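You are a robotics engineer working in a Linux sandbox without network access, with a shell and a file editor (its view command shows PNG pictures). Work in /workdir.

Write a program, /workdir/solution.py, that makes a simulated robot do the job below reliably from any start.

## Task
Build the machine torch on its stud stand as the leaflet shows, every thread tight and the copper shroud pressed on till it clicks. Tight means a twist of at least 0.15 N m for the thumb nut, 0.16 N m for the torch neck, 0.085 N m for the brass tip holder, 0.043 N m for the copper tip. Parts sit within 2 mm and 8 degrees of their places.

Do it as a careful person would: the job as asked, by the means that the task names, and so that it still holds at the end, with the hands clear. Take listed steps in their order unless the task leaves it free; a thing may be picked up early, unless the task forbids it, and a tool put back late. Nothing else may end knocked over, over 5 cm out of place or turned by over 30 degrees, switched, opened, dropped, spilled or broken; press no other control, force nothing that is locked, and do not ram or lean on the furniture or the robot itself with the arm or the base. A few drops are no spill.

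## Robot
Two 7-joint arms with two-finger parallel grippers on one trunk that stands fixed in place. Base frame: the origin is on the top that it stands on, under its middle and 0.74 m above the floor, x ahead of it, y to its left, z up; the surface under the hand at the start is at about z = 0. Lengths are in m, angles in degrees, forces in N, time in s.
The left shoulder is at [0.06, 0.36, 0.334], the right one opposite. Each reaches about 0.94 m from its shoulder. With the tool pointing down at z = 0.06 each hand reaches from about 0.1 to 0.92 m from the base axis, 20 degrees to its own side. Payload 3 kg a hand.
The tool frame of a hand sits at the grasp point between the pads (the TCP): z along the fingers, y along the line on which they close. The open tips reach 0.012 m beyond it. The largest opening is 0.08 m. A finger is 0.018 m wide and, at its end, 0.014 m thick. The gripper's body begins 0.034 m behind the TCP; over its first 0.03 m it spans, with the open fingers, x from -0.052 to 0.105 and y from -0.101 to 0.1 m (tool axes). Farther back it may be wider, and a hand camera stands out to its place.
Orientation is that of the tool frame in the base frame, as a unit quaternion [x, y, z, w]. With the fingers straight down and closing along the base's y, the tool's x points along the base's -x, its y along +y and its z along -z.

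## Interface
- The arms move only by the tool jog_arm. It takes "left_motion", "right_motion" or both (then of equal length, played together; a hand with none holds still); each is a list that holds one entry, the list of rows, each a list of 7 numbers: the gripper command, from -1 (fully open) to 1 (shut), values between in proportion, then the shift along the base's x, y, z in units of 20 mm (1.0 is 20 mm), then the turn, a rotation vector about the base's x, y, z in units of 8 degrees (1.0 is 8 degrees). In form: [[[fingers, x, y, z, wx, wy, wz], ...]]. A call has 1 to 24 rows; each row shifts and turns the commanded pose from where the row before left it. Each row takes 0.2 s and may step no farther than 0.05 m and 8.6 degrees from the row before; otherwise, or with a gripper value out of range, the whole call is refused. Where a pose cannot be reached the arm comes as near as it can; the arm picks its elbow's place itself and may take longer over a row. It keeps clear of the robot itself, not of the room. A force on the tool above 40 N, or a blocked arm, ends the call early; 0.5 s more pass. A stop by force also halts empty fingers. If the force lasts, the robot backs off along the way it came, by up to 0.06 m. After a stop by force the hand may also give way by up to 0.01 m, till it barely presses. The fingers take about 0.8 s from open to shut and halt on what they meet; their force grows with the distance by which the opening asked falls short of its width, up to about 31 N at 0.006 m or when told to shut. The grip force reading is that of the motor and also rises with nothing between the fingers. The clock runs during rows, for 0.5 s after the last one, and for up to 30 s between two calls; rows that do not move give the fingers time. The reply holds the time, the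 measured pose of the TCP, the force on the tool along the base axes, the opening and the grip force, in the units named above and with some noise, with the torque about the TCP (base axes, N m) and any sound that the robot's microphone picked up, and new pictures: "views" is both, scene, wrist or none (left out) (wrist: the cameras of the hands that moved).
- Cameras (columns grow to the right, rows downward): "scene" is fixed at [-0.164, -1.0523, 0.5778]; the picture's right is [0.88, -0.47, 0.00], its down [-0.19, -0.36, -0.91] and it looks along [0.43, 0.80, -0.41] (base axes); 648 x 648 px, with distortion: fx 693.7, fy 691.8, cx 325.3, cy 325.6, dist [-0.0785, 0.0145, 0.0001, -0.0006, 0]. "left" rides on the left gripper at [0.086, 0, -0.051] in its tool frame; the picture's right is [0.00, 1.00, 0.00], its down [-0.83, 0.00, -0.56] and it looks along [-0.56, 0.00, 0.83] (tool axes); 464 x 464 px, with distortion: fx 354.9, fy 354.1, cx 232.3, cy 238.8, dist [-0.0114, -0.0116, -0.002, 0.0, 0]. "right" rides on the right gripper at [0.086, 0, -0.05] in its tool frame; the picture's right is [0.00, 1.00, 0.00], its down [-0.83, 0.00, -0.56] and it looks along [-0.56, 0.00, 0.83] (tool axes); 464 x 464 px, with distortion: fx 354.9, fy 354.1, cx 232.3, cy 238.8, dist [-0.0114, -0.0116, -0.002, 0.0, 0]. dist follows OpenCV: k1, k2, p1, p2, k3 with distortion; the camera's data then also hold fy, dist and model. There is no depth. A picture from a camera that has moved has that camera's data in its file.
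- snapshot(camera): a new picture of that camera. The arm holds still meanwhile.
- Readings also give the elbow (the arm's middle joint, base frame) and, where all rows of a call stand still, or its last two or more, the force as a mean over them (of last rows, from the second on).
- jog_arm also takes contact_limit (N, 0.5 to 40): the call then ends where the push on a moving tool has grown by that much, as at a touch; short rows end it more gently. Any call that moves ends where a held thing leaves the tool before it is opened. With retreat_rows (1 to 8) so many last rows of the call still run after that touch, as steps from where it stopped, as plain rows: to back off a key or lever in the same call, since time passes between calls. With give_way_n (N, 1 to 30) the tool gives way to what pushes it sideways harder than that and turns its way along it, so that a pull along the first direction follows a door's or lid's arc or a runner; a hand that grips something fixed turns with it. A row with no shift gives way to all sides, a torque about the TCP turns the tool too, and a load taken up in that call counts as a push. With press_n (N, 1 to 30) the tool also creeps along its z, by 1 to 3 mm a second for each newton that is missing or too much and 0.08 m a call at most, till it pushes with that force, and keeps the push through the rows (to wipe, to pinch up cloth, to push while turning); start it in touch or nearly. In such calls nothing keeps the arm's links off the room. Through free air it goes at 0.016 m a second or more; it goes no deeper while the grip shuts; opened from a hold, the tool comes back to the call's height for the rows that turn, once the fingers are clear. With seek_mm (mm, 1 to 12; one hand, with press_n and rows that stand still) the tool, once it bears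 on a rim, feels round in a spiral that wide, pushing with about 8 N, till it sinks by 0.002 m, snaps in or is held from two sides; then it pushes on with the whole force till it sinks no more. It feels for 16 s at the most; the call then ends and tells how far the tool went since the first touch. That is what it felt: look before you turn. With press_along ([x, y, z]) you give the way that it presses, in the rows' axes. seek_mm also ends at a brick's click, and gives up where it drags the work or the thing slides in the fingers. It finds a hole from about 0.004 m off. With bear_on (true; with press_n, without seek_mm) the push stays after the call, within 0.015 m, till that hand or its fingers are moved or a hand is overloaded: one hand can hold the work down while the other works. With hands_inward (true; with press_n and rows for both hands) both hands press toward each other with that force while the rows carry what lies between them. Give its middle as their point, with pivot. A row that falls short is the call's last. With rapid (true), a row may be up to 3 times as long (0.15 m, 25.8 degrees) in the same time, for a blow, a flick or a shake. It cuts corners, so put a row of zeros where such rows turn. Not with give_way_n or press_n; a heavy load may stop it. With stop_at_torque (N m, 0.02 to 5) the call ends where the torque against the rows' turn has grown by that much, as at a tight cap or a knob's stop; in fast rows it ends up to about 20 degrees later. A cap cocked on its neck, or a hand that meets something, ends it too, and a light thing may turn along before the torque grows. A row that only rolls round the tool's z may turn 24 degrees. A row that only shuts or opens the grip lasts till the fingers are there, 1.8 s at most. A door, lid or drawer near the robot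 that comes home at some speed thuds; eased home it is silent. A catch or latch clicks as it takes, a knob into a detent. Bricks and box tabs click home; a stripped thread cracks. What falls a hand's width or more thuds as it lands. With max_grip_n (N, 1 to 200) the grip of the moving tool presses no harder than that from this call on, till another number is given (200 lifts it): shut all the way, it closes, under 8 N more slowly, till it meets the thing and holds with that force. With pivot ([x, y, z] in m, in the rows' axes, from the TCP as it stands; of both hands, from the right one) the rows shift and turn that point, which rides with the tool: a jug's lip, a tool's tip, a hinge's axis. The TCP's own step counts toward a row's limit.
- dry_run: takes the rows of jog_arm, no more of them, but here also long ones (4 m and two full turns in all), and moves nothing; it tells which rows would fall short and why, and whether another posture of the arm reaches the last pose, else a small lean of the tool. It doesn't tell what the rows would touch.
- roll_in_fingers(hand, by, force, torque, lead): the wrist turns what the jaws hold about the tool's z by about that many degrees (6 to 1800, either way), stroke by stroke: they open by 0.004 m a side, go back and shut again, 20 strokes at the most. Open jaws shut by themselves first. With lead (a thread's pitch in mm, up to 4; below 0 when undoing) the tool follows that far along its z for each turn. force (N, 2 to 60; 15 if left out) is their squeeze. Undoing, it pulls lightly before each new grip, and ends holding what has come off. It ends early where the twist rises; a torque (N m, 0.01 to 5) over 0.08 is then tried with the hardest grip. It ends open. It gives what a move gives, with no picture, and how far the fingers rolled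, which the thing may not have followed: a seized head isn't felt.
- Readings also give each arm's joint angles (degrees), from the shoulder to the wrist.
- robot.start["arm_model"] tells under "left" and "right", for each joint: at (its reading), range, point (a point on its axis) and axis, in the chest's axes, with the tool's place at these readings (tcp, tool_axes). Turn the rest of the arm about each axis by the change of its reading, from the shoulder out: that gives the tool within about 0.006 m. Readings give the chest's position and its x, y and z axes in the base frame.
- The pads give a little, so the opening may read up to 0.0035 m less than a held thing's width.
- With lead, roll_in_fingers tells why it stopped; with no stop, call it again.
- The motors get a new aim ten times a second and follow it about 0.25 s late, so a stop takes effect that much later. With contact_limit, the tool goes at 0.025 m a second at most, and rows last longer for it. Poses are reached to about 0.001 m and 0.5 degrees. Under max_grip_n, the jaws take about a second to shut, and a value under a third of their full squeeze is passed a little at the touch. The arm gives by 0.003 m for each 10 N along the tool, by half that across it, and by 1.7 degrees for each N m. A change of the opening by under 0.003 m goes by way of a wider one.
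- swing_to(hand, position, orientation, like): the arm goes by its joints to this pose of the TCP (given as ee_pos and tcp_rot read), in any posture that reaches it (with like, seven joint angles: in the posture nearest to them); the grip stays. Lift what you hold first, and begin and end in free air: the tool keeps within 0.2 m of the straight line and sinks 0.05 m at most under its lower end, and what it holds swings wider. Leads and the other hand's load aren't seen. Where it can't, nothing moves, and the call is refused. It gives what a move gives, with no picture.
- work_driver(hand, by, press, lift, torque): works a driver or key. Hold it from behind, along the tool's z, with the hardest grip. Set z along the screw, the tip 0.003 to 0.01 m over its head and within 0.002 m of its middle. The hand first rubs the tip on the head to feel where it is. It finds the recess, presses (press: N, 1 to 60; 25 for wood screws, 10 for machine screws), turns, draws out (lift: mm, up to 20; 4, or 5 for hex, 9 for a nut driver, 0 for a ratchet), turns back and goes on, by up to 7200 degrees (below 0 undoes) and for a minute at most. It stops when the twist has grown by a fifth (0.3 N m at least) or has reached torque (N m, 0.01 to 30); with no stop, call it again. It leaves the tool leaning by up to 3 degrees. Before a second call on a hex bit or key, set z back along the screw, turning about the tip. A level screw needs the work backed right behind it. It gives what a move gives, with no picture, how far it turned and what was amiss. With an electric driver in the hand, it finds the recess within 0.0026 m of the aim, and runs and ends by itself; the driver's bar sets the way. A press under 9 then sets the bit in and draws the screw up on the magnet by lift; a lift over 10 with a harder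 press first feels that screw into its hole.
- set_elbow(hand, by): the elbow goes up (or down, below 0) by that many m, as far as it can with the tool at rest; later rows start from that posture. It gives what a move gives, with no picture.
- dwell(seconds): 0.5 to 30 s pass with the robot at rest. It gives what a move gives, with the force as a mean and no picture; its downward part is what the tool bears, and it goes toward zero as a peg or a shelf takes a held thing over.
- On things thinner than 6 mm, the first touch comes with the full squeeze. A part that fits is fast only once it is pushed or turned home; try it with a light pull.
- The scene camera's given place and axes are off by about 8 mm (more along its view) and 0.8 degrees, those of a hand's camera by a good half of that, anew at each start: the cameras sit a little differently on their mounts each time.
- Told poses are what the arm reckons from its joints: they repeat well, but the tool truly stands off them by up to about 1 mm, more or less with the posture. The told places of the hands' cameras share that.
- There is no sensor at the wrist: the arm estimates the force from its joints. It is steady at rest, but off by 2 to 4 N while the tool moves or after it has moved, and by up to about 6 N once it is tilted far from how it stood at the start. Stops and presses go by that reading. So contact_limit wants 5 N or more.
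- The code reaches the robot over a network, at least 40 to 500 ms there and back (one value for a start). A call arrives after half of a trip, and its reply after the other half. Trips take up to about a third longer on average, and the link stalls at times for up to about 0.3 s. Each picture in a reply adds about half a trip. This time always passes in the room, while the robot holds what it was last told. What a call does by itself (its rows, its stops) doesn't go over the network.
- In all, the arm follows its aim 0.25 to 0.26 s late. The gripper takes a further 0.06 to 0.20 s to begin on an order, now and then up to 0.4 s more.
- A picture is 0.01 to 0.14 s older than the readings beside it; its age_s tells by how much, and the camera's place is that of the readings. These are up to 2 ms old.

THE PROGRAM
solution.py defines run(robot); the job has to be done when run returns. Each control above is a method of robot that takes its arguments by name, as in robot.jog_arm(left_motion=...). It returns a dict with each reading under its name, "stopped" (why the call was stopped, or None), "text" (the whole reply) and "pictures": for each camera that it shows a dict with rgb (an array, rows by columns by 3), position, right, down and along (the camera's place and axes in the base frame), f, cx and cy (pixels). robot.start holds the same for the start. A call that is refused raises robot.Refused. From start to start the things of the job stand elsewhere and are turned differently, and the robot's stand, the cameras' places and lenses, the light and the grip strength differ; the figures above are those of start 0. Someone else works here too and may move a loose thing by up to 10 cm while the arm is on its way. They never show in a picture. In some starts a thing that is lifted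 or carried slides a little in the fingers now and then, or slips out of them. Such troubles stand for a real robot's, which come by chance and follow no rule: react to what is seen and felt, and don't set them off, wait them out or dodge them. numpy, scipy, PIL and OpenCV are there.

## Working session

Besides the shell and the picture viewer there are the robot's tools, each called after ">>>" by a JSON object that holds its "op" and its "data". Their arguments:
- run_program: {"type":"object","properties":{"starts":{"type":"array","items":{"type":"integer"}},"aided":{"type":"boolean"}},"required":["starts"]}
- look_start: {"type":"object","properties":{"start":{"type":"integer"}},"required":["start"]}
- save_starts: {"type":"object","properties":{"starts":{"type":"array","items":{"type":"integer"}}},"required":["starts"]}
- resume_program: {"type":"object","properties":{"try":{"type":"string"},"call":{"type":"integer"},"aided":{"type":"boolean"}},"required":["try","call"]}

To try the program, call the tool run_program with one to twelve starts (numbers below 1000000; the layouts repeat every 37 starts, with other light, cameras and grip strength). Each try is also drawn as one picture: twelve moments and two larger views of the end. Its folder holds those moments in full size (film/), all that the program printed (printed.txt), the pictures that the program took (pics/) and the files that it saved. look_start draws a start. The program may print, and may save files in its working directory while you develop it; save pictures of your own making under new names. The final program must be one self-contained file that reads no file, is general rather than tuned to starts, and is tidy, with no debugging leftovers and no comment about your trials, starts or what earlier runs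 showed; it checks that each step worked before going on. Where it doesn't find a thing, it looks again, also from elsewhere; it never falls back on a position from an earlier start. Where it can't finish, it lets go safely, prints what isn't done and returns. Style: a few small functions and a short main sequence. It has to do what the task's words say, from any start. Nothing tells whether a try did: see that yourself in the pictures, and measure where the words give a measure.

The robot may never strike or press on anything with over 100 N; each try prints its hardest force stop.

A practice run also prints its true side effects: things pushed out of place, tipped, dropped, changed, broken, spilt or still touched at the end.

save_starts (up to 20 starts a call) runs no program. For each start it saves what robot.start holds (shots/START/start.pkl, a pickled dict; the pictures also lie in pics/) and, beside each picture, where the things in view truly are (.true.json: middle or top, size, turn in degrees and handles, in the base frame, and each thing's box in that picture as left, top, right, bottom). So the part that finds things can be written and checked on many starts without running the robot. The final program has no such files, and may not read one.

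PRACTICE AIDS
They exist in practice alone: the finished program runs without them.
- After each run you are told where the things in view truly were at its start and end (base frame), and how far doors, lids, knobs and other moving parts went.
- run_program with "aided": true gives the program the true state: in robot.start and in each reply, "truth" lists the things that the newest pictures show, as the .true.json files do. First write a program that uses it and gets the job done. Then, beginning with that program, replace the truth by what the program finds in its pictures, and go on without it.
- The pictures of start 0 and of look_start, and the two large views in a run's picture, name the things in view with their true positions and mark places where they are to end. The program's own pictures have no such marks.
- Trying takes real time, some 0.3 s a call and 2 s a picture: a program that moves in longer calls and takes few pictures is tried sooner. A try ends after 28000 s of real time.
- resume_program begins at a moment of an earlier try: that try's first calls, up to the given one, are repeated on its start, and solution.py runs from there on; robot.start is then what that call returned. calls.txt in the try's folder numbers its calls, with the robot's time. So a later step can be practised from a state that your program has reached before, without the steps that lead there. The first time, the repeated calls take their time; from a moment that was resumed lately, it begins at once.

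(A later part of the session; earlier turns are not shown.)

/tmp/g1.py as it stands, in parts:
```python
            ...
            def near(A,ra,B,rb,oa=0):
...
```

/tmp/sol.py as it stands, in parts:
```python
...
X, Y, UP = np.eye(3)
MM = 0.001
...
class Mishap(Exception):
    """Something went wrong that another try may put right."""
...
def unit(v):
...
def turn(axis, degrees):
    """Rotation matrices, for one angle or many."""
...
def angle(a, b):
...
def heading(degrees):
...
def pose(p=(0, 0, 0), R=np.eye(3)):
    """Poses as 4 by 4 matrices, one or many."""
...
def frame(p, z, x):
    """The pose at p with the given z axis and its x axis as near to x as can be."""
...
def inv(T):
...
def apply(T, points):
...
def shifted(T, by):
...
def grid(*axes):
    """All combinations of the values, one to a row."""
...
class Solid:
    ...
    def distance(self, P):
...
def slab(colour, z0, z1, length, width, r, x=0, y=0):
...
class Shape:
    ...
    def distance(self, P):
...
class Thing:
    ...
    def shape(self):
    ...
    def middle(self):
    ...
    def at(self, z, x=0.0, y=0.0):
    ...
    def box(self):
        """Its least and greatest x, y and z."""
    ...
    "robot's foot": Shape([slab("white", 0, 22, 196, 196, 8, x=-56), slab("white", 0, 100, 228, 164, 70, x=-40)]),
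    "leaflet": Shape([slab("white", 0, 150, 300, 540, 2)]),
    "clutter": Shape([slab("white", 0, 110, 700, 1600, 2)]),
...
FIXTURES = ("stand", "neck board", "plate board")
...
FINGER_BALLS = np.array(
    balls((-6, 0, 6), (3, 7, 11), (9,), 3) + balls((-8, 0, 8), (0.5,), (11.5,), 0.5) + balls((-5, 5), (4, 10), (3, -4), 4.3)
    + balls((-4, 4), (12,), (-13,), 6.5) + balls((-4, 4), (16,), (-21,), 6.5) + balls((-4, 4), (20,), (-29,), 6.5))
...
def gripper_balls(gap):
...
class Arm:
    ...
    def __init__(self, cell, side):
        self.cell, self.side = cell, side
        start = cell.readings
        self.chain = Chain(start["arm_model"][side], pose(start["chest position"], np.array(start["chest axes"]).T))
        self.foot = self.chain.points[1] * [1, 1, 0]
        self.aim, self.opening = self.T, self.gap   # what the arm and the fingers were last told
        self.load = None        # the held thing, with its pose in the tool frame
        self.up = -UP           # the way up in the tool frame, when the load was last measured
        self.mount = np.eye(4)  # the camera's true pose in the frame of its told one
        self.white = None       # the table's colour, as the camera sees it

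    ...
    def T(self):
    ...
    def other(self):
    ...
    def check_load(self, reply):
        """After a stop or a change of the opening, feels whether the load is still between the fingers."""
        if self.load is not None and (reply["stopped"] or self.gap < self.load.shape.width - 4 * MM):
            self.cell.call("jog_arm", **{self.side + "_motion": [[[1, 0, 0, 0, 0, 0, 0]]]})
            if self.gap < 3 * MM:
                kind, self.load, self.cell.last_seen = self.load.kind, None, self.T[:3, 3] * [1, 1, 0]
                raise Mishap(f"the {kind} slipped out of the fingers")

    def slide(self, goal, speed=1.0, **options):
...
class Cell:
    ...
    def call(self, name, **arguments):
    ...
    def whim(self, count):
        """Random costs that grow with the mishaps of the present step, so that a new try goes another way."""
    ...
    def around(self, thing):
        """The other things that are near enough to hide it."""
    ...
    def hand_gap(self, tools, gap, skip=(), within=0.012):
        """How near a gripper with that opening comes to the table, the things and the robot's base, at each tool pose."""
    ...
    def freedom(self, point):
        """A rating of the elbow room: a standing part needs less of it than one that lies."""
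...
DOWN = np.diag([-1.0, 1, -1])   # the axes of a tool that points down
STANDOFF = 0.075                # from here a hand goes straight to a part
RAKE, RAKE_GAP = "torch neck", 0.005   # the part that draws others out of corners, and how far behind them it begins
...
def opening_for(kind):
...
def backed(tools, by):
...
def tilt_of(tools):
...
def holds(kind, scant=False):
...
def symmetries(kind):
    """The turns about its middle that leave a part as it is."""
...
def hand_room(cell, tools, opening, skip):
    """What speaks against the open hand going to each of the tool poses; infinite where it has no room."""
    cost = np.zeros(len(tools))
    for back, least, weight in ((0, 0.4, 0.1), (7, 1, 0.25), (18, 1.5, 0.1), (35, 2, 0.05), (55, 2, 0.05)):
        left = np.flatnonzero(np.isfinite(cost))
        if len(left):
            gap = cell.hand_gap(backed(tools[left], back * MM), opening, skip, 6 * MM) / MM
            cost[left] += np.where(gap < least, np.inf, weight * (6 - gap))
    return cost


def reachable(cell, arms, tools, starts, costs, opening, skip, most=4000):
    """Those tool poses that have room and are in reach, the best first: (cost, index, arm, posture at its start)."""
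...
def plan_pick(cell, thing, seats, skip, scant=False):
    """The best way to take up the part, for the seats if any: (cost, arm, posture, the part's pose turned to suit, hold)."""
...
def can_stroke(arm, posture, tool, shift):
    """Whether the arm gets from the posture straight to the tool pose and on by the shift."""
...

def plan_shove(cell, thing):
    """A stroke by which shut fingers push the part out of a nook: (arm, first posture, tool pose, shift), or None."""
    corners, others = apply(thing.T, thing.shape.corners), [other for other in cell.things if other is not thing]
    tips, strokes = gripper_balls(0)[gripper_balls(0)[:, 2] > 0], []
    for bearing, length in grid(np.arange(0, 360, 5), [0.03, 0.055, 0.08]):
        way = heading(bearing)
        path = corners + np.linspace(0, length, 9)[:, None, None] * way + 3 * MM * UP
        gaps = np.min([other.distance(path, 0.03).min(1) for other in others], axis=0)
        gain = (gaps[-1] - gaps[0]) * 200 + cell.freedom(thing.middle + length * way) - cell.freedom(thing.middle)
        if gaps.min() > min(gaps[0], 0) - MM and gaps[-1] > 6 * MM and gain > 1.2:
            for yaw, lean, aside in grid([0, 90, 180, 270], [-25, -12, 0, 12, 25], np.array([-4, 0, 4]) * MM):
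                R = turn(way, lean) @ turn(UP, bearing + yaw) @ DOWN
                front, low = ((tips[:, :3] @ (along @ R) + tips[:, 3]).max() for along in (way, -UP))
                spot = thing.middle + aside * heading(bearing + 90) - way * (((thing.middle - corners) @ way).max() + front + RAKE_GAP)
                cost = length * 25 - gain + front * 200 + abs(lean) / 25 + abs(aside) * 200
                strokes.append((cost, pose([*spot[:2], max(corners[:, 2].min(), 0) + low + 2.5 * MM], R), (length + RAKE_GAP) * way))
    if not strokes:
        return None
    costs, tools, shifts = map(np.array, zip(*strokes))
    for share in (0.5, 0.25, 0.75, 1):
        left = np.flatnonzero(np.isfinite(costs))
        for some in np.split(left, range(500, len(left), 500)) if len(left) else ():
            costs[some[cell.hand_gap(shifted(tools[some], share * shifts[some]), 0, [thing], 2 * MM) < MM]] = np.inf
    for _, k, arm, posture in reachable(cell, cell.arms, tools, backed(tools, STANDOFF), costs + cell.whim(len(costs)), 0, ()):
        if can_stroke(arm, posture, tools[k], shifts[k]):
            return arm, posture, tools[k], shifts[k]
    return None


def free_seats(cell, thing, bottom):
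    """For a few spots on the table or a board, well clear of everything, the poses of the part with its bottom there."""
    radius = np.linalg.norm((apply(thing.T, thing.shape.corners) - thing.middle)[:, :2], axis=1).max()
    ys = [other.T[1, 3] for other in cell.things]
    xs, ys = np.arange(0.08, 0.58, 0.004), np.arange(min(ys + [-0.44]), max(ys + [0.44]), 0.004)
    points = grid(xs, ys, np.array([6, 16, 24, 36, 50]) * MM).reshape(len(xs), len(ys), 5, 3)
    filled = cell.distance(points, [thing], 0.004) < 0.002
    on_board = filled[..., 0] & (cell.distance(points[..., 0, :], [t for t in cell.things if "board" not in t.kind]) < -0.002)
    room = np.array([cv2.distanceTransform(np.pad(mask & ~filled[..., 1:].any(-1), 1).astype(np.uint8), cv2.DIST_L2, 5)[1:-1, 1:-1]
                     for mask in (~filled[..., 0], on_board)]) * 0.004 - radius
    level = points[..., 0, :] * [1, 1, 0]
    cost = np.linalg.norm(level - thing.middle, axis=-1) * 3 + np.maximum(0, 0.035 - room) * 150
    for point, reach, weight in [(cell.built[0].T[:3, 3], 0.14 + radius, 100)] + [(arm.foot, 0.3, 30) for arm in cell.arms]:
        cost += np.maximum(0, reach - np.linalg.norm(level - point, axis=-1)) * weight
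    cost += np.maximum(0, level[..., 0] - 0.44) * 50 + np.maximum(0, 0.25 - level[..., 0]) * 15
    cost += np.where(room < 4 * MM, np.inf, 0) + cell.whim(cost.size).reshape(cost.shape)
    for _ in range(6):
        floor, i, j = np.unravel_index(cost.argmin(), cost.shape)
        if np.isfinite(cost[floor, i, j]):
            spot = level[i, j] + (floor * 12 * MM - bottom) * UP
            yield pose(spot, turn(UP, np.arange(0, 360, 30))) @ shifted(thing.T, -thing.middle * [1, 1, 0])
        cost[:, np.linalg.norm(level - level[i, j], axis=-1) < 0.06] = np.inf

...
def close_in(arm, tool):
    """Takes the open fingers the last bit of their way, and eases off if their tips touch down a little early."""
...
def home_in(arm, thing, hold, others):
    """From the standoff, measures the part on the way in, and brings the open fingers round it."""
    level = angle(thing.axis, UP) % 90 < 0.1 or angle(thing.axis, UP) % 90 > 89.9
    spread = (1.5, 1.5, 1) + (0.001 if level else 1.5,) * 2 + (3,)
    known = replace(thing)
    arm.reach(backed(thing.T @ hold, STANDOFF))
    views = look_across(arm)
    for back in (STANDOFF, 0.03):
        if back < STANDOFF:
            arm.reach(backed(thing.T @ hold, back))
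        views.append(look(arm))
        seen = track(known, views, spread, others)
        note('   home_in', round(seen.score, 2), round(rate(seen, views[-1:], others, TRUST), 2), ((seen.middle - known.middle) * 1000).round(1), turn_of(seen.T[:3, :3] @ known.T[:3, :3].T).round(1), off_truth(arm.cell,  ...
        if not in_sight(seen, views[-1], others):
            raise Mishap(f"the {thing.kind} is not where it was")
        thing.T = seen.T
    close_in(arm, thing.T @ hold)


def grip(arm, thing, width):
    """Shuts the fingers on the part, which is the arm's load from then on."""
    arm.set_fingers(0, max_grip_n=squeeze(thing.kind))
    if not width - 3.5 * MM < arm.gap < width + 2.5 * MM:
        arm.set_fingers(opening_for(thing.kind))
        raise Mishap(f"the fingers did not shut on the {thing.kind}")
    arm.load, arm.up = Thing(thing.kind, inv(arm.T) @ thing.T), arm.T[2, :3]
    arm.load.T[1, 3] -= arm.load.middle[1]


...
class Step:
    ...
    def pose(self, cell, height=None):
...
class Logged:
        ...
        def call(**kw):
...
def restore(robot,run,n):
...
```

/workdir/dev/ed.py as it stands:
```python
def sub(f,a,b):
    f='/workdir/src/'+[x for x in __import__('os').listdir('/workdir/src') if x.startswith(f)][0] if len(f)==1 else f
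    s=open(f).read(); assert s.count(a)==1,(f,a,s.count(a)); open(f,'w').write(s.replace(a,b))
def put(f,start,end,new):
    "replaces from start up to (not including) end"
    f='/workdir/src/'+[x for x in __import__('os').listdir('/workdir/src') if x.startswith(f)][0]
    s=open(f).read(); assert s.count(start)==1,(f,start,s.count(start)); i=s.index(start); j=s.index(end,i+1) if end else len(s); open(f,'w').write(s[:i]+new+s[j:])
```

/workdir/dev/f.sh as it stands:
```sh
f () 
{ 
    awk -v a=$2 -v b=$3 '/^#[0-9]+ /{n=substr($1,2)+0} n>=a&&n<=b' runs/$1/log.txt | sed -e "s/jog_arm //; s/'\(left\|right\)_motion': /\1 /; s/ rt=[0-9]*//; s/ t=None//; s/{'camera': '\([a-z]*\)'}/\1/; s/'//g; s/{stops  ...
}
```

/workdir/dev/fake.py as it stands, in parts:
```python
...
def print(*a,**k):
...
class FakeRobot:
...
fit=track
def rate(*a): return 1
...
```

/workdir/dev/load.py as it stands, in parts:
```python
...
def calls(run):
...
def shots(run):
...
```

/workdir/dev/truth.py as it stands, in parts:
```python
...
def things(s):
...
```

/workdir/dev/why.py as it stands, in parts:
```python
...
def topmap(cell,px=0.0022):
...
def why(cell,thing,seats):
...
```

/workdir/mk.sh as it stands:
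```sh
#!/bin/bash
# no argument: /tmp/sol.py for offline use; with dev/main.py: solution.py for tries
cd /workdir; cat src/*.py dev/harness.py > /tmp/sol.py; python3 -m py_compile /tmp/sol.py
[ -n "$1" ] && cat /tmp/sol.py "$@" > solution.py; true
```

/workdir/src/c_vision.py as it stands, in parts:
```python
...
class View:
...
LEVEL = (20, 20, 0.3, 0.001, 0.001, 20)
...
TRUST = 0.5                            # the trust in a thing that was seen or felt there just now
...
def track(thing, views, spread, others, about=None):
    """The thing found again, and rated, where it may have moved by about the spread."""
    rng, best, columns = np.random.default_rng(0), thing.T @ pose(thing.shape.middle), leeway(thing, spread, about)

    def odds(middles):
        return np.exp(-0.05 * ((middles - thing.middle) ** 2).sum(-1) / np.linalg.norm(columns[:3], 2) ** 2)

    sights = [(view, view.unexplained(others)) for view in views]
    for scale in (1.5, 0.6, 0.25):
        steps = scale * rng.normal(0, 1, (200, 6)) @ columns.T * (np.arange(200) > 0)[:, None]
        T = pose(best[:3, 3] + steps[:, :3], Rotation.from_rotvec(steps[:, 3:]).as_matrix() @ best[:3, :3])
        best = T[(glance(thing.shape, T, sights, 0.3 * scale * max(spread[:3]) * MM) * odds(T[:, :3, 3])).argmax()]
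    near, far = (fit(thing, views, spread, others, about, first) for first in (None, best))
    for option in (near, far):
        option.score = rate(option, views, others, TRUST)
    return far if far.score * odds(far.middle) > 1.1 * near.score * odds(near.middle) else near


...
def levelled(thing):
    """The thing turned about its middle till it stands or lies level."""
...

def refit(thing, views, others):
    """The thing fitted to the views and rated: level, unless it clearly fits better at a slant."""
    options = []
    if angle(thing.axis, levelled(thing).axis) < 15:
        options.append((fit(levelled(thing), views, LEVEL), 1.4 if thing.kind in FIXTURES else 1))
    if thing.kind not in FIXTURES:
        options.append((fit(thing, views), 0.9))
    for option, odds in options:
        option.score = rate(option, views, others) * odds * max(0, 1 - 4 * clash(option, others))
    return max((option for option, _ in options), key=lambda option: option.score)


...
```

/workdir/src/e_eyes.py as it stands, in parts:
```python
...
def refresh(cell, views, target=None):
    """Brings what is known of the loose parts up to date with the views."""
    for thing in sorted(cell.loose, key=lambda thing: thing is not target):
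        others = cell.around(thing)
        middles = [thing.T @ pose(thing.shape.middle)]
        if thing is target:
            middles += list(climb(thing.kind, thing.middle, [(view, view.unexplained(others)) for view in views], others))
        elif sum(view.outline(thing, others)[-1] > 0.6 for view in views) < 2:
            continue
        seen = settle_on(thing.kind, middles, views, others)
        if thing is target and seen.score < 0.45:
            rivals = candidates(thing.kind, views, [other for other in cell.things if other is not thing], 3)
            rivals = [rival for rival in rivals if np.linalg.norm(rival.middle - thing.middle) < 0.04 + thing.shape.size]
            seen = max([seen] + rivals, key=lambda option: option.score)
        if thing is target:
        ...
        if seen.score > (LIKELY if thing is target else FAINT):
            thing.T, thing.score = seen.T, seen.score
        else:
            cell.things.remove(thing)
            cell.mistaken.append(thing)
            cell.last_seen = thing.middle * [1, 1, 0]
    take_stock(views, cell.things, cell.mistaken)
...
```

View /tmp/a.png

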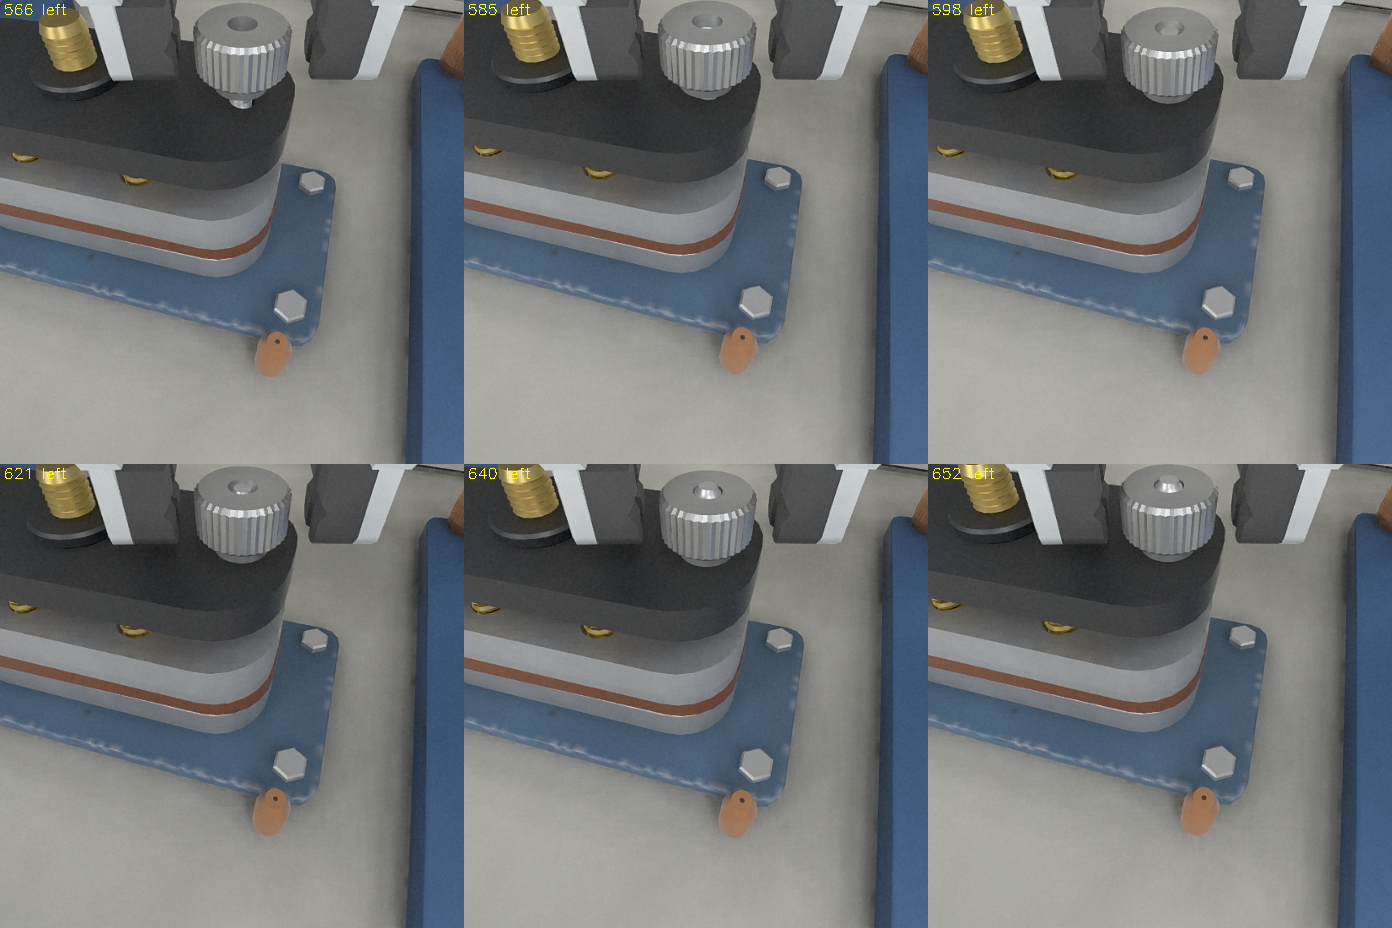

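```bash
cd /workdir && cp -r src src_old7 && sed -n 156,163p src/c_vision.py && cat > /tmp/e.py <<'E'
exec(open('/workdir/dev/ed.py').read())
sub('c','''    near, far = (fit(thing, views, spread, others, about, first) for first in (None, best))
    for option in (near, far):
        option.score = rate(option, views, others, TRUST)
    return far if far.score * odds(far.middle) > 1.1 * near.score * odds(near.middle) else near
''','''    stride = min(max(spread[:3]), 1.6) * MM * unit(columns[:3, np.argmax(spread[:3])])
    firsts = [None, best] + [shifted(thing.T @ pose(thing.shape.middle), k * stride) for k in (-2, -1, 1, 2)]
    options = [fit(thing, views, spread, others, about, first) for first in firsts]
    for option in options:
        option.score = rate(option, views, others, TRUST)
    return max(options, key=lambda option: option.score * odds(option.middle) * (1.1 if option is options[0] else 1))
''')
sub('c','''def refit(thing, views, others):
    """The thing fitted to the views and rated: level, unless it clearly fits better at a slant."""
    options = []
    if angle(thing.axis, levelled(thing).axis) < 15:
        options.append((fit(levelled(thing), views, LEVEL), 1.4 if thing.kind in FIXTURES else 1))
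    if thing.kind not in FIXTURES:
        options.append((fit(thing, views), 0.9))
''','''def grounded(thing):
    """The thing's pose, put right on the table if it was measured as about there."""
    bottom = min(thing.box[0][2], thing.at(0)[2], thing.at(thing.shape.height)[2])
    return shifted(thing.T, -bottom * UP) if bottom < 4 * MM else thing.T


def refit(thing, views, others):
    """The thing fitted to the views and rated: level, unless it clearly fits better at a slant."""
    options = []
    alone = thing.kind == "die spring" and all(other.distance(thing.middle[None])[0] > thing.shape.size for other in others)
    if alone or angle(thing.axis, levelled(thing).axis) < 15:
        options.append((fit(levelled(thing), views, LEVEL), 1.4 if thing.kind in FIXTURES else 1))
    if thing.kind not in FIXTURES:
        options.append((fit(thing, views), 0.6 if alone else 0.9))
''')
sub('e','''            thing.T, thing.score = seen.T, seen.score
        else:
            cell.things.remove(thing)
            cell.mistaken''','''            thing.T, thing.score = grounded(seen), seen.score
        else:
            cell.things.remove(thing)
            cell.mistaken''')
E
python3 /tmp/e.py; grep -n "home_in(\|close_in(" src/*.py; cat dev/fake.py | head -120
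```

```text
def leeway(thing, spread, about=None):
    """A matrix whose columns are the shifts and turns that the spread allows, along and about the axes of a pose."""
    about = pose(thing.middle) if about is None else about
    columns = np.kron(np.eye(2), about[:3, :3])
    columns[:3, 3:] = np.cross(about[:3, :3].T, thing.middle - about[:3, 3]).T
    return columns * np.array(spread) * np.repeat([MM, np.pi / 180], 3)


src/g_work.py:20:def close_in(arm, tool):
src/g_work.py:31:def home_in(arm, thing, hold, others):
src/g_work.py:47:    close_in(arm, thing.T @ hold)
src/g_work.py:106:    home_in(arm, thing, hold["T"], cell.around(thing))
src/g_work.py:126:    home_in(taker, thing, hold["T"], [])
src/h_build.py:78:        home_in(arm, part, self.hold, self.others)
exec(open('/workdir/dev/off.py').read()); exec(open('/workdir/dev/data.py').read())
import traceback
VERB=os.environ.get('V')
LOG=[]
def note(*a):
    s=' '.join(str(x) for x in a)
    if VERB and not s.startswith('   '): print(f'[{time.process_time()-T0:.0f}]',s,flush=True)
    LOG.append(a)
import builtins
def print(*a,**k):
    if not(isinstance(a[0],str) and a[0]=='trying again:'): builtins.print(*a,**k)
class FakeRobot:
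    class Refused(Exception): pass
    def __init__(s,cell): s.cell=cell; s.width=0; s.n=0; s.swings=0
    def out(s,arm,q,gap=None):
        T=arm.chain.forward(q)[0][0]; r={arm.side+'_joint angles':q,arm.side+'_ee_pos':T[:3,3],arm.side+'_tcp_rot':Rotation.from_matrix(T[:3,:3]).as_quat(),'stopped':None,'text':'',arm.side+'_moment':[0,0,0]}
        if gap is not None: r[arm.side+'_finger_gap']=gap
        s.n+=1; return r
    def swing_to(s,hand,position,like,orientation):
        s.swings+=1; return s.out([a for a in s.cell.arms if a.side==hand][0],np.array(like))
    def jog_arm(s,left_motion=None,right_motion=None,**o):
        arm=s.cell.arms[left_motion is None]; T=arm.aim; q=arm.q
        for r in (left_motion or right_motion)[0]:
            T=nudged(T,np.r_[np.array(r[1:4])*0.02,np.radians(np.array(r[4:])*8)])
            Q,ok=arm.chain.solve(T[None],q[None],5); q=Q[0]
        if not ok[0]: note('SHORT',arm.side,q.round(),sys._getframe(3).f_code.co_name,sys._getframe(4).f_code.co_name)
        g=arm.robot_gap(q)[0]
        if g<0.011 and sys._getframe(4).f_code.co_name not in('home_in','grip','let_go') and not all(a.T[2,3]>0.1 and np.linalg.norm(a.T[:3,3]-a.other.T[:3,3])<0.15 for a in s.cell.arms): note('GUARD',round(g*1000),sys._getframe(4).f_code.co_name)
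        return {**s.out(arm,q,max(0.04*(1-r[0]),s.width if r[0]>0.99 else 0)),'heard':'snap','text':'' if ok[0] else 'out of reach'}
class FV:
    def outline(s,*a): return [1]
def look(arm): return FV()
def refresh(*a): pass
def track(t,*a): return Thing(t.kind,t.T.copy(),1)
fit=track
def rate(*a): return 1
def off_truth(*a): return ''
def check_placed(*a): pass
_grip=grip
def grip(arm,thing,width): arm.cell.robot.width=width; _grip(arm,thing,width)
def lower(arm,seat,entry): arm.slide(seat@inv(arm.load.T)); return True
def sink(arm,seat,force): arm.slide(seat@inv(arm.load.T))
def _rd(s): s.heights=[0.003]
Screwing.run_down=_rd; Screwing.tighten=lambda s:None
def survey(*a): return []
def right_way_round(t,*a,**k): return t
_stroke=stroke
def stroke(arm,thing,tool,shift):
    _stroke(arm,thing,tool,shift); mode=os.environ.get('TOPPLE')
    if mode and thing.shape.height>1.5*thing.shape.width and abs(thing.axis[2])>0.9:
        w=unit(shift*[1,1,0]); ax=w if mode=='r' else np.cross(UP,w)
        m=thing.middle*[1,1,0]+w*0.008+UP*thing.shape.width/2
        thing.T=frame(m-ax*thing.shape.height/2,ax,UP); note('RAKE','toppled',thing.middle.round(3),round(float(arm.cell.elbow_room(thing.middle)),3))
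def load_layout(st):
    run=[r for r in RUNS if r.endswith('start'+st)][0]
    n=sorted(int(f.split('_')[-1][:-4]) for f in glob.glob(f'/workdir/runs/{run}/state_*.pkl'))[0]
    old,_=restore(None,run,n); R=type('R',(),{'start':old.readings}); cell=Cell(R); cell.robot=FakeRobot(cell)
    K,TR=pickle.load(open(f'/workdir/known_fake/{st}.pkl','rb')); cell.things=[Thing(*k) for k in K]
    for t in cell.things:
        if 'holder' in t.kind: t.T=t.T@pose(R=turn(UP,30))
    FIX={'9':('thumb nut',0,[0.35,-0.246,0]),'11':('thumb nut',1,[0.407,-0.267,0]),'19':('thumb nut',1,[0.464,-0.204,0]),'15':('insulator ring',None,[0.184,-0.554,0]),'23':('die spring',3,None)}
    if st in FIX:
        k,i,p=FIX[st]
        if i is not None: t=[t for t in cell.things if t.kind==k][i]; cell.things.remove(t)
        cell.things.append(Thing(k,pose(p if p else t.middle*[1,1,0]+[0,0,0.012]),0.5))
    if st=='23': cell.things.append(Thing('plate board',pose([0.345,0.46,0],turn(UP,-90))))
    if st=='34': t=[t for t in cell.things if t.kind=='thumb nut'][1]; t.T=pose([0.408,-0.009,0.0])
    cell.built=[t for t in cell.things if t.kind=='stand']
    return cell
if __name__!='x' and not os.environ.get('NORUN'):
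  for st in sys.argv[1].split(','):
    cell=load_layout(st); T0=time.process_time(); LOG.clear(); res='ok'
    import builtins
    try:
        persist(cell,clear_the_stand)
        for step in STEPS: persist(cell,mount,step)
    except Failed as e: res=f'FAILED {step.kind if len(cell.built)>1 else ""} {e}'
    except Exception: traceback.print_exc(); res='CRASH'
    ev=[]
    for a in LOG:
        if a[0]=='PICK' and (a[3]>7 or a[4]): ev.append(f'{a[1].split()[-1]}:{a[3]}/p{a[4]:.0f}/t{a[6]}')
        elif a[0] in('ASIDE',): ev.append('ASIDE-'+a[1].split()[-1])
        elif a[0]=='MISHAP' and str(a[1]) not in ev: ev.append(str(a[1]))
        elif a[0]=='RAKE': ev.append(' '.join(map(str,a)))
        elif a[0]=='HANDOVER': ev.append('HO')
        elif a[0] in('SHORT','GUARD'): ev.append(' '.join(map(str,a)))
    print(st,res,f'{time.process_time()-T0:.0f}s calls {cell.robot.n} swings {cell.robot.swings}',' '.join(ev),flush=True)
```

```bash
cd /workdir && cat > /tmp/e.py <<'E'
exec(open('/workdir/dev/ed.py').read())
sub('d','''        if self.load is not None and (reply["stopped"] or self.gap < self.load.shape.width - 4 * MM):
            self.cell.call("jog_arm", **{self.side + "_motion": [[[1, 0, 0, 0, 0, 0, 0]]]})
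            if self.gap < 3 * MM:
                kind, self.load, self.cell.last_seen = self.load.kind, None, self.T[:3, 3] * [1, 1, 0]
                raise Mishap(f"the {kind} slipped out of the fingers")
''','''        if self.load is not None and (reply["stopped"] or self.gap < self.held - 3 * MM):
            self.cell.call("jog_arm", **{self.side + "_motion": [[[1, 0, 0, 0, 0, 0, 0]]]})
            if self.gap < 3 * MM:
                kind, self.load, self.cell.last_seen = self.load.kind, None, self.T[:3, 3] * [1, 1, 0]
                raise Mishap(f"the {kind} slipped out of the fingers")
            if self.gap < self.held - 3 * MM:
                self.held, self.load.T = self.gap, shifted(self.load.T, -0.015 * self.T[2, :3])
                raise Mishap(f"the {self.load.kind} has slid down to a thinner end")
''')
sub('d','''        self.up = -UP           # the way''','''        self.held = 0.0         # the opening of the fingers on it
        self.up = -UP           # the way''')
sub('g','''    arm.load, arm.up = Thing(thing.kind, inv(arm.T) @ thing.T), arm.T[2, :3]
''','''    arm.load, arm.held, arm.up = Thing(thing.kind, inv(arm.T) @ thing.T), arm.gap, arm.T[2, :3]
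''')
sub('g','''    """From the standoff, measures the part on the way in, and brings the open fingers round it."""''','''    """From the standoff, measures the part on the way in. Gives the tool pose for the hold."""''')
sub('g','''        thing.T = seen.T
    close_in(arm, thing.T @ hold)
''','''        thing.T = grounded(seen)
    return thing.T @ hold
''')
sub('g','''    home_in(arm, thing, hold["T"], cell.around(thing))
''','''    tools = home_in(arm, thing, hold["T"], cell.around(thing)) @ pose(np.outer([0, -1, 1, -2, 2], Y) * MM)
    close_in(arm, tools[cell.hand_gap(tools, arm.gap, [thing], 2.5 * MM).argmax()])   # a little off centre, in a tight spot
''')
sub('g','''    home_in(taker, thing, hold["T"], [])
''','''    close_in(taker, home_in(taker, thing, hold["T"], []))
''')
sub('h','''        home_in(arm, part, self.hold, self.others)
''','''        close_in(arm, home_in(arm, part, self.hold, self.others))
''')
sub('f','''            cost[left] += np.where(gap < least, np.inf, weight * (6 - gap))''','''            cost[left] += np.where(gap < least + (cell.mishaps % 3 == 2), np.inf, weight * (6 - gap))''')
E
python3 /tmp/e.py; ./mk.sh; cat > /tmp/t.py <<'E'
import sys; sys.argv=['x']
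exec(open('/workdir/dev/why.py').read())
def state(run,n):
    old=restore(None,run,n)[0]; old.robot=FakeRobot(old); return old
cell=state('031_start145',1039)
neck=[t for t in cell.things if t.kind=='torch neck'][0]
for sgn in (1,-1):
    ax=sgn*heading(-91); neck.T=frame(np.array([0.4604,-0.2265,0.0138])-ax*0.042,ax,UP)
    why(cell,neck,None); t0=time.process_time()
    print(plan_pick(cell,neck,None,[neck],scant=True) is not None, plan_shove(cell,neck) is not None,time.process_time()-t0)
print([ (t.kind,np.round(t.box,3).tolist()) for t in cell.things if t.kind in('leaflet','neck board')])
a=topmap(cell)
cell=state('031_start121',1218); tip=[t for t in cell.things if t.kind=='copper tip'][0]; why(cell,tip,None); print(tip.axis)
cv2.imwrite('/tmp/a.png',np.vstack([a,topmap(cell)]))
E
python3 /tmp/t.py
```

```text
torch neck [ 460. -226.   14.] tilt 90 r [np.float64(0.71), np.float64(0.422)] bottom -0.5
 options 1369 direct 1369 [-140. -130. -120. -110. -100.  -90.  -80.  -70.  -60.  -50.   50.   60.   70.   80.   90.  100.  110.  120.  130.  140.] takers 
  direct: tilt ok 7479 room 0
  any: tilt ok 7479 room 0
False False 5.2858351500000005
torch neck [ 460. -227.   14.] tilt 90 r [np.float64(0.71), np.float64(0.422)] bottom -0.5
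 options 1369 direct 1369 [-140. -130. -120. -110. -100.  -90.  -80.  -70.  -60.  -50.   50.   60.   70.   80.   90.  100.  110.  120.  130.  140.] takers 
  direct: tilt ok 7479 room 0
  any: tilt ok 7479 room 0
False False 3.817223995000001
[('leaflet', [[0.469, -0.332, -0.075], [0.847, 0.246, 0.26]]), ('neck board', [[0.225, -0.299, -0.0], [0.445, -0.098, 0.022]])]
copper tip [ 209. -399.    5.] tilt 90 r [np.float64(0.773), np.float64(0.153)] bottom -0.1
 options 664 direct 664 [-140. -130. -120. -110. -100.  -90.  -80.  -70.  -60.  -50.   50.   60.   70.   80.   90.  100.  110.  120.  130.  140.] takers 
  direct: tilt ok 650 room 0
  any: tilt ok 650 room 0
[ 0.564  -0.8257 -0.    ]
```

View /tmp/a.png

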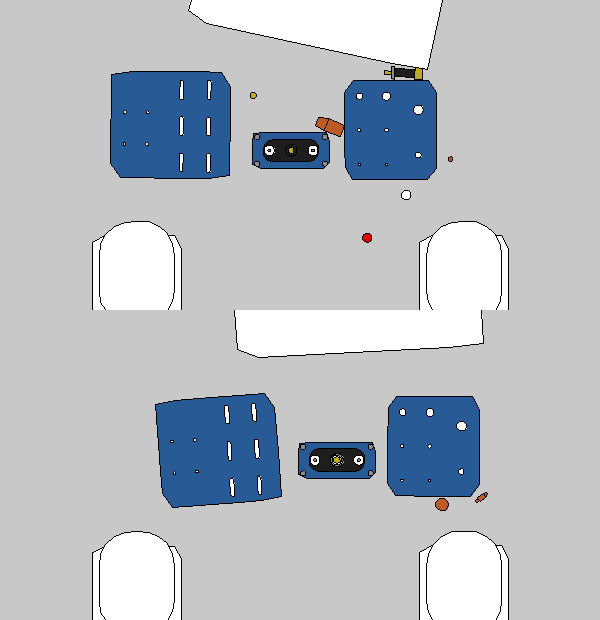

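```bash
cd /workdir && python3 - <<'E'
import sys; sys.path.insert(0,'dev')
from load import *
L=calls('031_start145'); print([t for t in L[0][2]['truth'] if t['name']=='leaflet'])
S=shots('031_start145'); print([s[0] for s in S][-14:])
E
. dev/f.sh; n=$(grep -a -B3 "MISHAP the torch neck slipped" runs/031_start145/log.txt | head -1 | cut -d' ' -f1 | tr -d '#'); f 031_start145 $((n-3)) $((n+3)) 200
```

```text
[{'name': 'leaflet', 'centre': [0.62, -0.045, 0.133], 'size': [0.42, 0.193, 0.265], 'yaw': -102.0, 'tilt': 0, 'foot_top_z': [0.0, 0.265]}]
[1224, 1226, 1228, 1230, 1232, 1234, 1236, 1238, 1240, 1242, 1244, 1246, 1248, 1250]
#1062 t=1563.4 {right 1x[1, 0, 0, 0, 0, 0, 0]} p=[0.4371, -0.3841, 0.0617] F=[-1.4, -1.7, -2.5] M=[0.25, -0.22, -0.08] g=0.0173 27.4N   
#1063 snapshot right   
   check_grip 0.73 0.75 [-0.1  0.1 -0.1] [-0.3  0.1 -0.2] -0.8  <-0 0 0 t90/90>
#1064 t=1566.7 swing_to right[0, -24, 4, 163, 9, 50, -154] p=[0.3741, -0.3284, 0.2016] F=[0.5, -2.3, -1.6] M=[0.34, 0.03, -0.05] g=0.0171 27.5N   
#1065 t=1567.5 {right 1x[1, 0, 0, 0, 0, 0, 0]} p=[0.3745, -0.3285, 0.2019] F=[0.8, -2.1, -1.1] M=[0.29, 0.03, -0.03] g=0.0171 26.7N   
#1066 t=1570.5 swing_to right[21, 10, 1, 125, 20, 87, -65] p=[0.4081, -0.1494, 0.2134] F=[-1.1, -2.6, 0.5] M=[0.18, -0.5, -0.22] g=0.0 30.8N STOP stopped (right hand): the held thing left the tool {he
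#1067 t=1571.3 {right 1x[1, 0, 0, 0, 0, 0, 0]} p=[0.4081, -0.1495, 0.2135] F=[-1.3, -2.8, 0.5] M=[0.18, -0.53, -0.26] g=0.0 30.9N   
MISHAP the torch neck slipped out of the fingers
#1068 t=1574.2 swing_to right[21, -2, 0, 144, 2, 40, -131] p=[0.4853, -0.194, 0.1949] F=[-2.9, -0.5, -1.0] M=[-0.14, -0.32, 0.05] g=0.0 31.1N   
```

View /workdir/runs/031_start145/film.png

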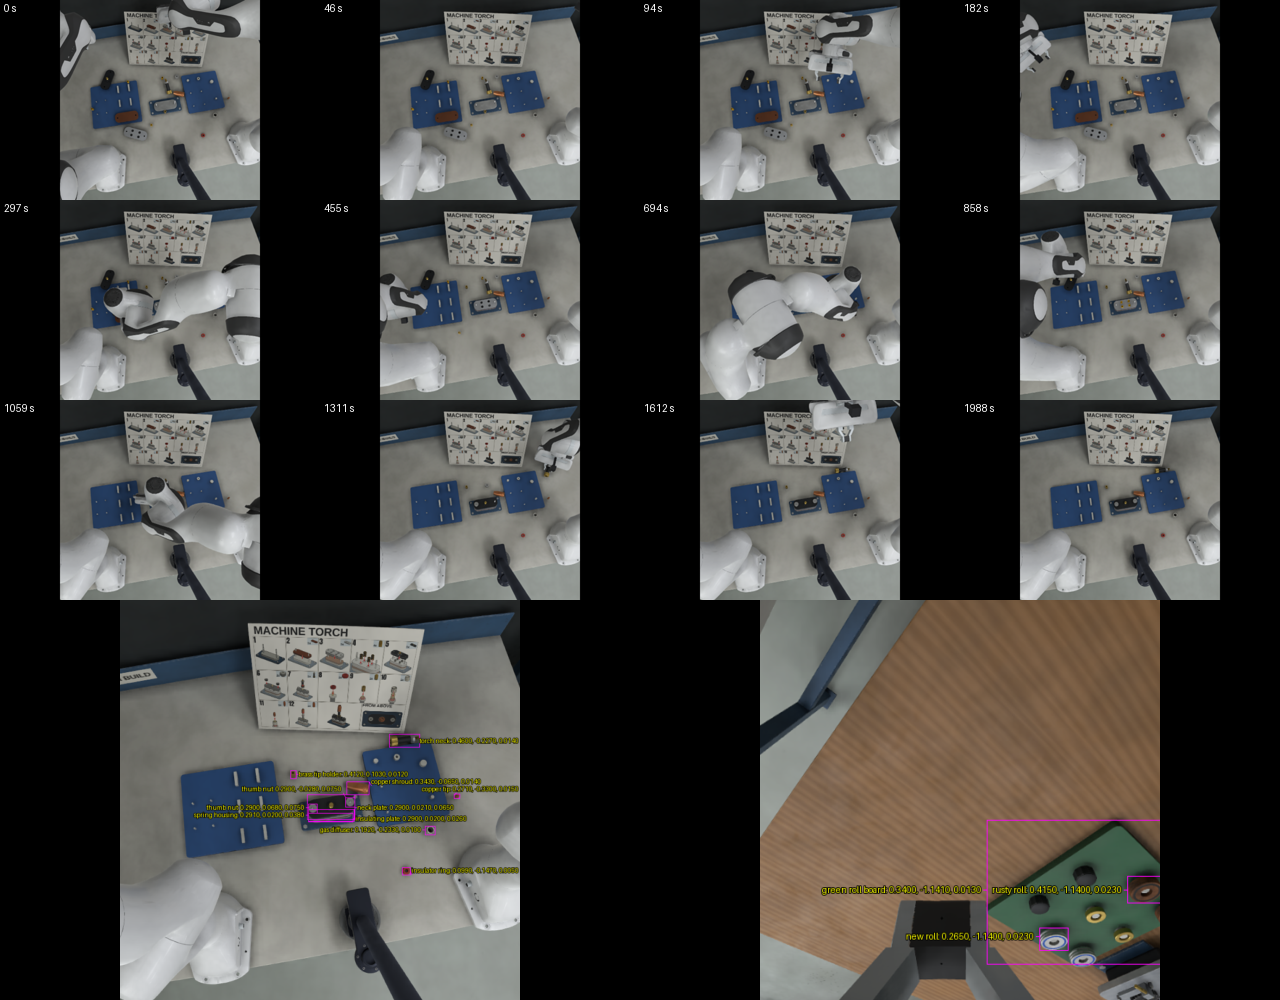

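```bash
cd /workdir && cat > /tmp/t.py <<'E'
exec(open('/workdir/dev/off.py').read()); import glob
out=[]
for d in sorted(glob.glob('runs/0[23]*')):
    fs=sorted(int(f.split('_')[-1][:-4]) for f in glob.glob(d+'/state_*.pkl'))
    if not fs or int(d[5:8])<28: continue
    try:
        cell=restore(None,d[5:],fs[0])[0]
        tr=[t for t in pickle.load(open(d+'/calls.pkl','rb'))[2]['truth'] if t['name']=='leaflet'][0]
    except Exception as e: continue
    L=[t for t in cell.things if t.kind=='leaflet'][0]
    out.append(round(((L.T[:3,3]-tr['centre'])@heading(tr['yaw']))*1000))
print(out)
E
python3 /tmp/t.py; sed -n 1,80p src/a_geom.py | grep -n "def " 
```

```text
[-17, -14, -6, -8, -14, -22, -37, -10, -15, -8, -1, -9, -17, -40, -25, -20, -14, -6, -8, -21, -6, -27, -36, -8, -21, -7, -4, -7, -24, -25, -25, -9, -15, -9, 1, -11, -7, -2, -10]
26:def unit(v):
31:def turn(axis, degrees):
36:def turn_of(R):
41:def angle(a, b):
45:def shortest_turn(a, b):
52:def heading(degrees):
56:def pose(p=(0, 0, 0), R=np.eye(3)):
63:def frame(p, z, x):
70:def inv(T):
74:def apply(T, points):
78:def shifted(T, by):
```

```bash
cd /workdir && cat > /tmp/e.py <<'E'
exec(open('/workdir/dev/ed.py').read())
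sub('b','slab("white", 0, 150, 300, 540, 2)]),','slab("white", 0, 150, 300, 476, 2, y=LY)]),   # its print lies a little to the left')
put('f','def plan_shove(cell, thing):','def free_seats(','''def room_to_pick(cell, thing, shifts):
    """For each shift of the part, the gap that an open hand from above would have; below 0 where there is no room."""
    options = holds(thing.kind)
    tools = (thing.T @ symmetries(thing.kind)[:, None] @ options["T"])
    costs = options["cost"] + tilt_of(tools) / 6 + 100 * (apply(tools, [0, 0, 0.012])[..., 2] < MM)
    tools = tools.reshape(-1, 4, 4)[np.argsort(costs.ravel(), kind="stable")[:24]]
    return np.array([cell.hand_gap(shifted(tools, shift), opening_for(thing.kind), [thing]).max() for shift in shifts])


def pushes(cell, thing):
    """The shifts that would bring the part to a freer spot, the best first: (cost, bearing, length)."""
    corners, others = apply(thing.T, thing.shape.corners), [other for other in cell.things if other is not thing]
    found = []
    for bearing, length in grid(np.arange(0, 360, 5), [0.03, 0.055, 0.08, 0.12]):
        path = corners + np.linspace(0, length, 13)[:, None, None] * heading(bearing) + 3 * MM * UP
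        gaps = np.min([other.distance(path, 0.03).min(1) for other in others], axis=0)
        if gaps.min() > min(gaps[0], 0) - 2 * MM and gaps[-1] > 4 * MM:
            freer = cell.freedom(thing.middle + length * heading(bearing)) - cell.freedom(thing.middle)
            found.append(((gaps[-1] - gaps[0]) * 200 + freer, bearing, length))
    room = room_to_pick(cell, thing, [0 * X] + [length * heading(bearing) for _, bearing, length in found]).clip(-0.03)
    gains = [gain for gain, _, _ in found] + 200 * (room[1:] - room[0])
    return sorted((length * 25 - gain, bearing, length) for gain, (_, bearing, length) in zip(gains, found) if gain > 1.2)


def push_tools(thing, bearing):
    """Poses of shut fingers, at all slants, that stand behind the part to push it along the bearing; and their costs."""
    way, corners, fingers = heading(bearing), apply(thing.T, thing.shape.corners), gripper_balls(0)[:2 * len(FINGER_BALLS)]
    bottom, top = max(corners[:, 2].min(), 0), corners[:, 2].max()
    rises = [2.5] + [14] * (top - bottom > 0.018)   # the second clears a board
    yaw, lean, pitch, aside, rise = grid(np.arange(0, 360, 45), [-25, -12, 0, 12, 25], [0, 18, 35], [-4, 0, 4], rises).T
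    R = turn(heading(bearing + 90), pitch) @ turn(way, lean) @ turn(UP, bearing + yaw) @ DOWN
    P = fingers[:, :3] @ np.swapaxes(R, 1, 2)
    z = bottom + rise * MM - (P[..., 2] - fingers[:, 3]).min(1)
    front = np.where(z[:, None] + P[..., 2] - fingers[:, 3] < top, P @ way + fingers[:, 3], -1).max(1)
    behind = ((thing.middle - corners) @ way).max() + front + RAKE_GAP
    spots = thing.middle * [1, 1, 0] + np.outer(aside * MM, heading(bearing + 90)) - np.outer(behind, way) + np.outer(z, UP)
    return pose(spots, R), front * 100 + np.abs(lean) / 25 + pitch / 25 + np.abs(aside) / 5 + rise / 14 + (yaw % 90 > 0)


def plan_shove(cell, thing):
    """A stroke by which shut fingers push the part out of a nook: (arm, first posture, tool pose, shift), or None."""
    candidates = pushes(cell, thing)
    for first in range(0, min(len(candidates), 60), 12):
        strokes = []
        for cost, bearing, length in candidates[first:first + 12]:
            tools, costs = push_tools(thing, bearing)
            shift = (length + RAKE_GAP) * heading(bearing)
            for share in (0, 0.5, 1, 0.25, 0.75):
                clear = cell.hand_gap(shifted(tools, share * shift), 0, [thing], 2 * MM) > MM if len(tools) else []
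                tools, costs = tools[clear], costs[clear]
            strokes += zip(cost + costs, tools, [shift] * len(tools))
        if strokes:
            costs, tools, shifts = map(np.array, zip(*strokes))
            ways = reachable(cell, cell.arms, tools, backed(tools, STANDOFF), costs + cell.whim(len(costs)), 0, ())
            for _, k, arm, posture in islice(ways, 100):
                if can_stroke(arm, posture, tools[k], shifts[k]):
                    return arm, posture, tools[k], shifts[k]
    return None


''')
E
python3 /tmp/e.py; python3 - <<'E'
exec(open('/workdir/dev/ed.py').read())
sub('b','y=LY','y=19')
E
./mk.sh; cat > /tmp/t.py <<'E'
import sys; sys.argv=['x']
exec(open('/workdir/dev/why.py').read())
def state(run,n):
    old=restore(None,run,n)[0]; old.robot=FakeRobot(old); return old
def show(cell,t):
    t0=time.process_time(); P=pushes(cell,t); print('pushes',len(P),np.round(P[:4],2).tolist(),round(time.process_time()-t0,1))
    p=plan_shove(cell,t); print(p and (p[0].side,p[1].round(),p[2][:3,3].round(3),p[2][:3,2].round(2),p[2][:3,0].round(2),p[3].round(3)),round(time.process_time()-t0,1))
    if p:
        u=replace(t,T=shifted(t.T,p[3]-RAKE_GAP*unit(p[3]))); cell.things=[u if o is t else o for o in cell.things]; print(' then pick',plan_pick(cell,u,None,[u]) is not None)
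for sgn in (1,-1):
    cell=state('031_start145',1039)
    neck=[t for t in cell.things if t.kind=='torch neck'][0]
    ax=sgn*heading(-91); neck.T=frame(np.array([0.4604,-0.2265,0.0138])-ax*0.042,ax,UP)
    show(cell,neck)
print([ (t.kind,np.round(t.middle,3).tolist(),np.round(t.box,3).tolist()) for t in cell.things if t.kind in('leaflet',)])
cell=state('031_start121',1218); tip=[t for t in cell.things if t.kind=='copper tip'][0]; show(cell,tip)
cell=state('031_start121',94); tip=[t for t in cell.things if t.kind=='copper tip'][0]; show(cell,tip)
cell=state('031_start138',95); t=min(cell.loose,key=lambda t:np.linalg.norm(t.middle-[.149,.278,0])); show(cell,t)
E
python3 /tmp/t.py
```

```text
Traceback (most recent call last):
  File "/tmp/t.py", line 14, in <module>
    show(cell,neck)
    ~~~~^^^^^^^^^^^
  File "/tmp/t.py", line 6, in show
    t0=time.process_time(); P=pushes(cell,t); print('pushes',len(P),np.round(P[:4],2).tolist(),round(time.process_time()-t0,1))
                              ~~~~~~^^^^^^^^
  File "/tmp/sol.py", line 1714, in pushes
    room = room_to_pick(cell, thing, [0 * X] + [length * heading(bearing) for _, bearing, length in found]).clip(-0.03)
           ~~~~~~~~~~~~^^^^^^^^^^^^^^^^^^^^^^^^^^^^^^^^^^^^^^^^^^^^^^^^^^^^^^^^^^^^^^^^^^^^^^^^^^^^^^^^^^^^
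  File "/tmp/sol.py", line 1699, in room_to_pick
    costs = options["cost"] + tilt_of(tools) / 6 + 100 * (apply(tools, [0, 0, 0.012])[..., 2] < MM)
                                                          ~~~~~^^^^^^^^^^^^^^^^^^^^^^
  File "/tmp/sol.py", line 75, in apply
    return np.asarray(points) @ np.swapaxes(T[..., :3, :3], -1, -2) + (T[:3, 3] if T.ndim == 2 else T[:, None, :3, 3])
           ~~~~~~~~~~~~~~~~~~~~~~~~~~~~~~~~~~~~~~~~~~~~~~~~~~~~~~~~~^~~~~~~~~~~~~~~~~~~~~~~~~~~~~~~~~~~~~~~~~~~~~~~~~~
ValueError: operands could not be broadcast together with shapes (24,1972,3) (24,1,3,4) 
```

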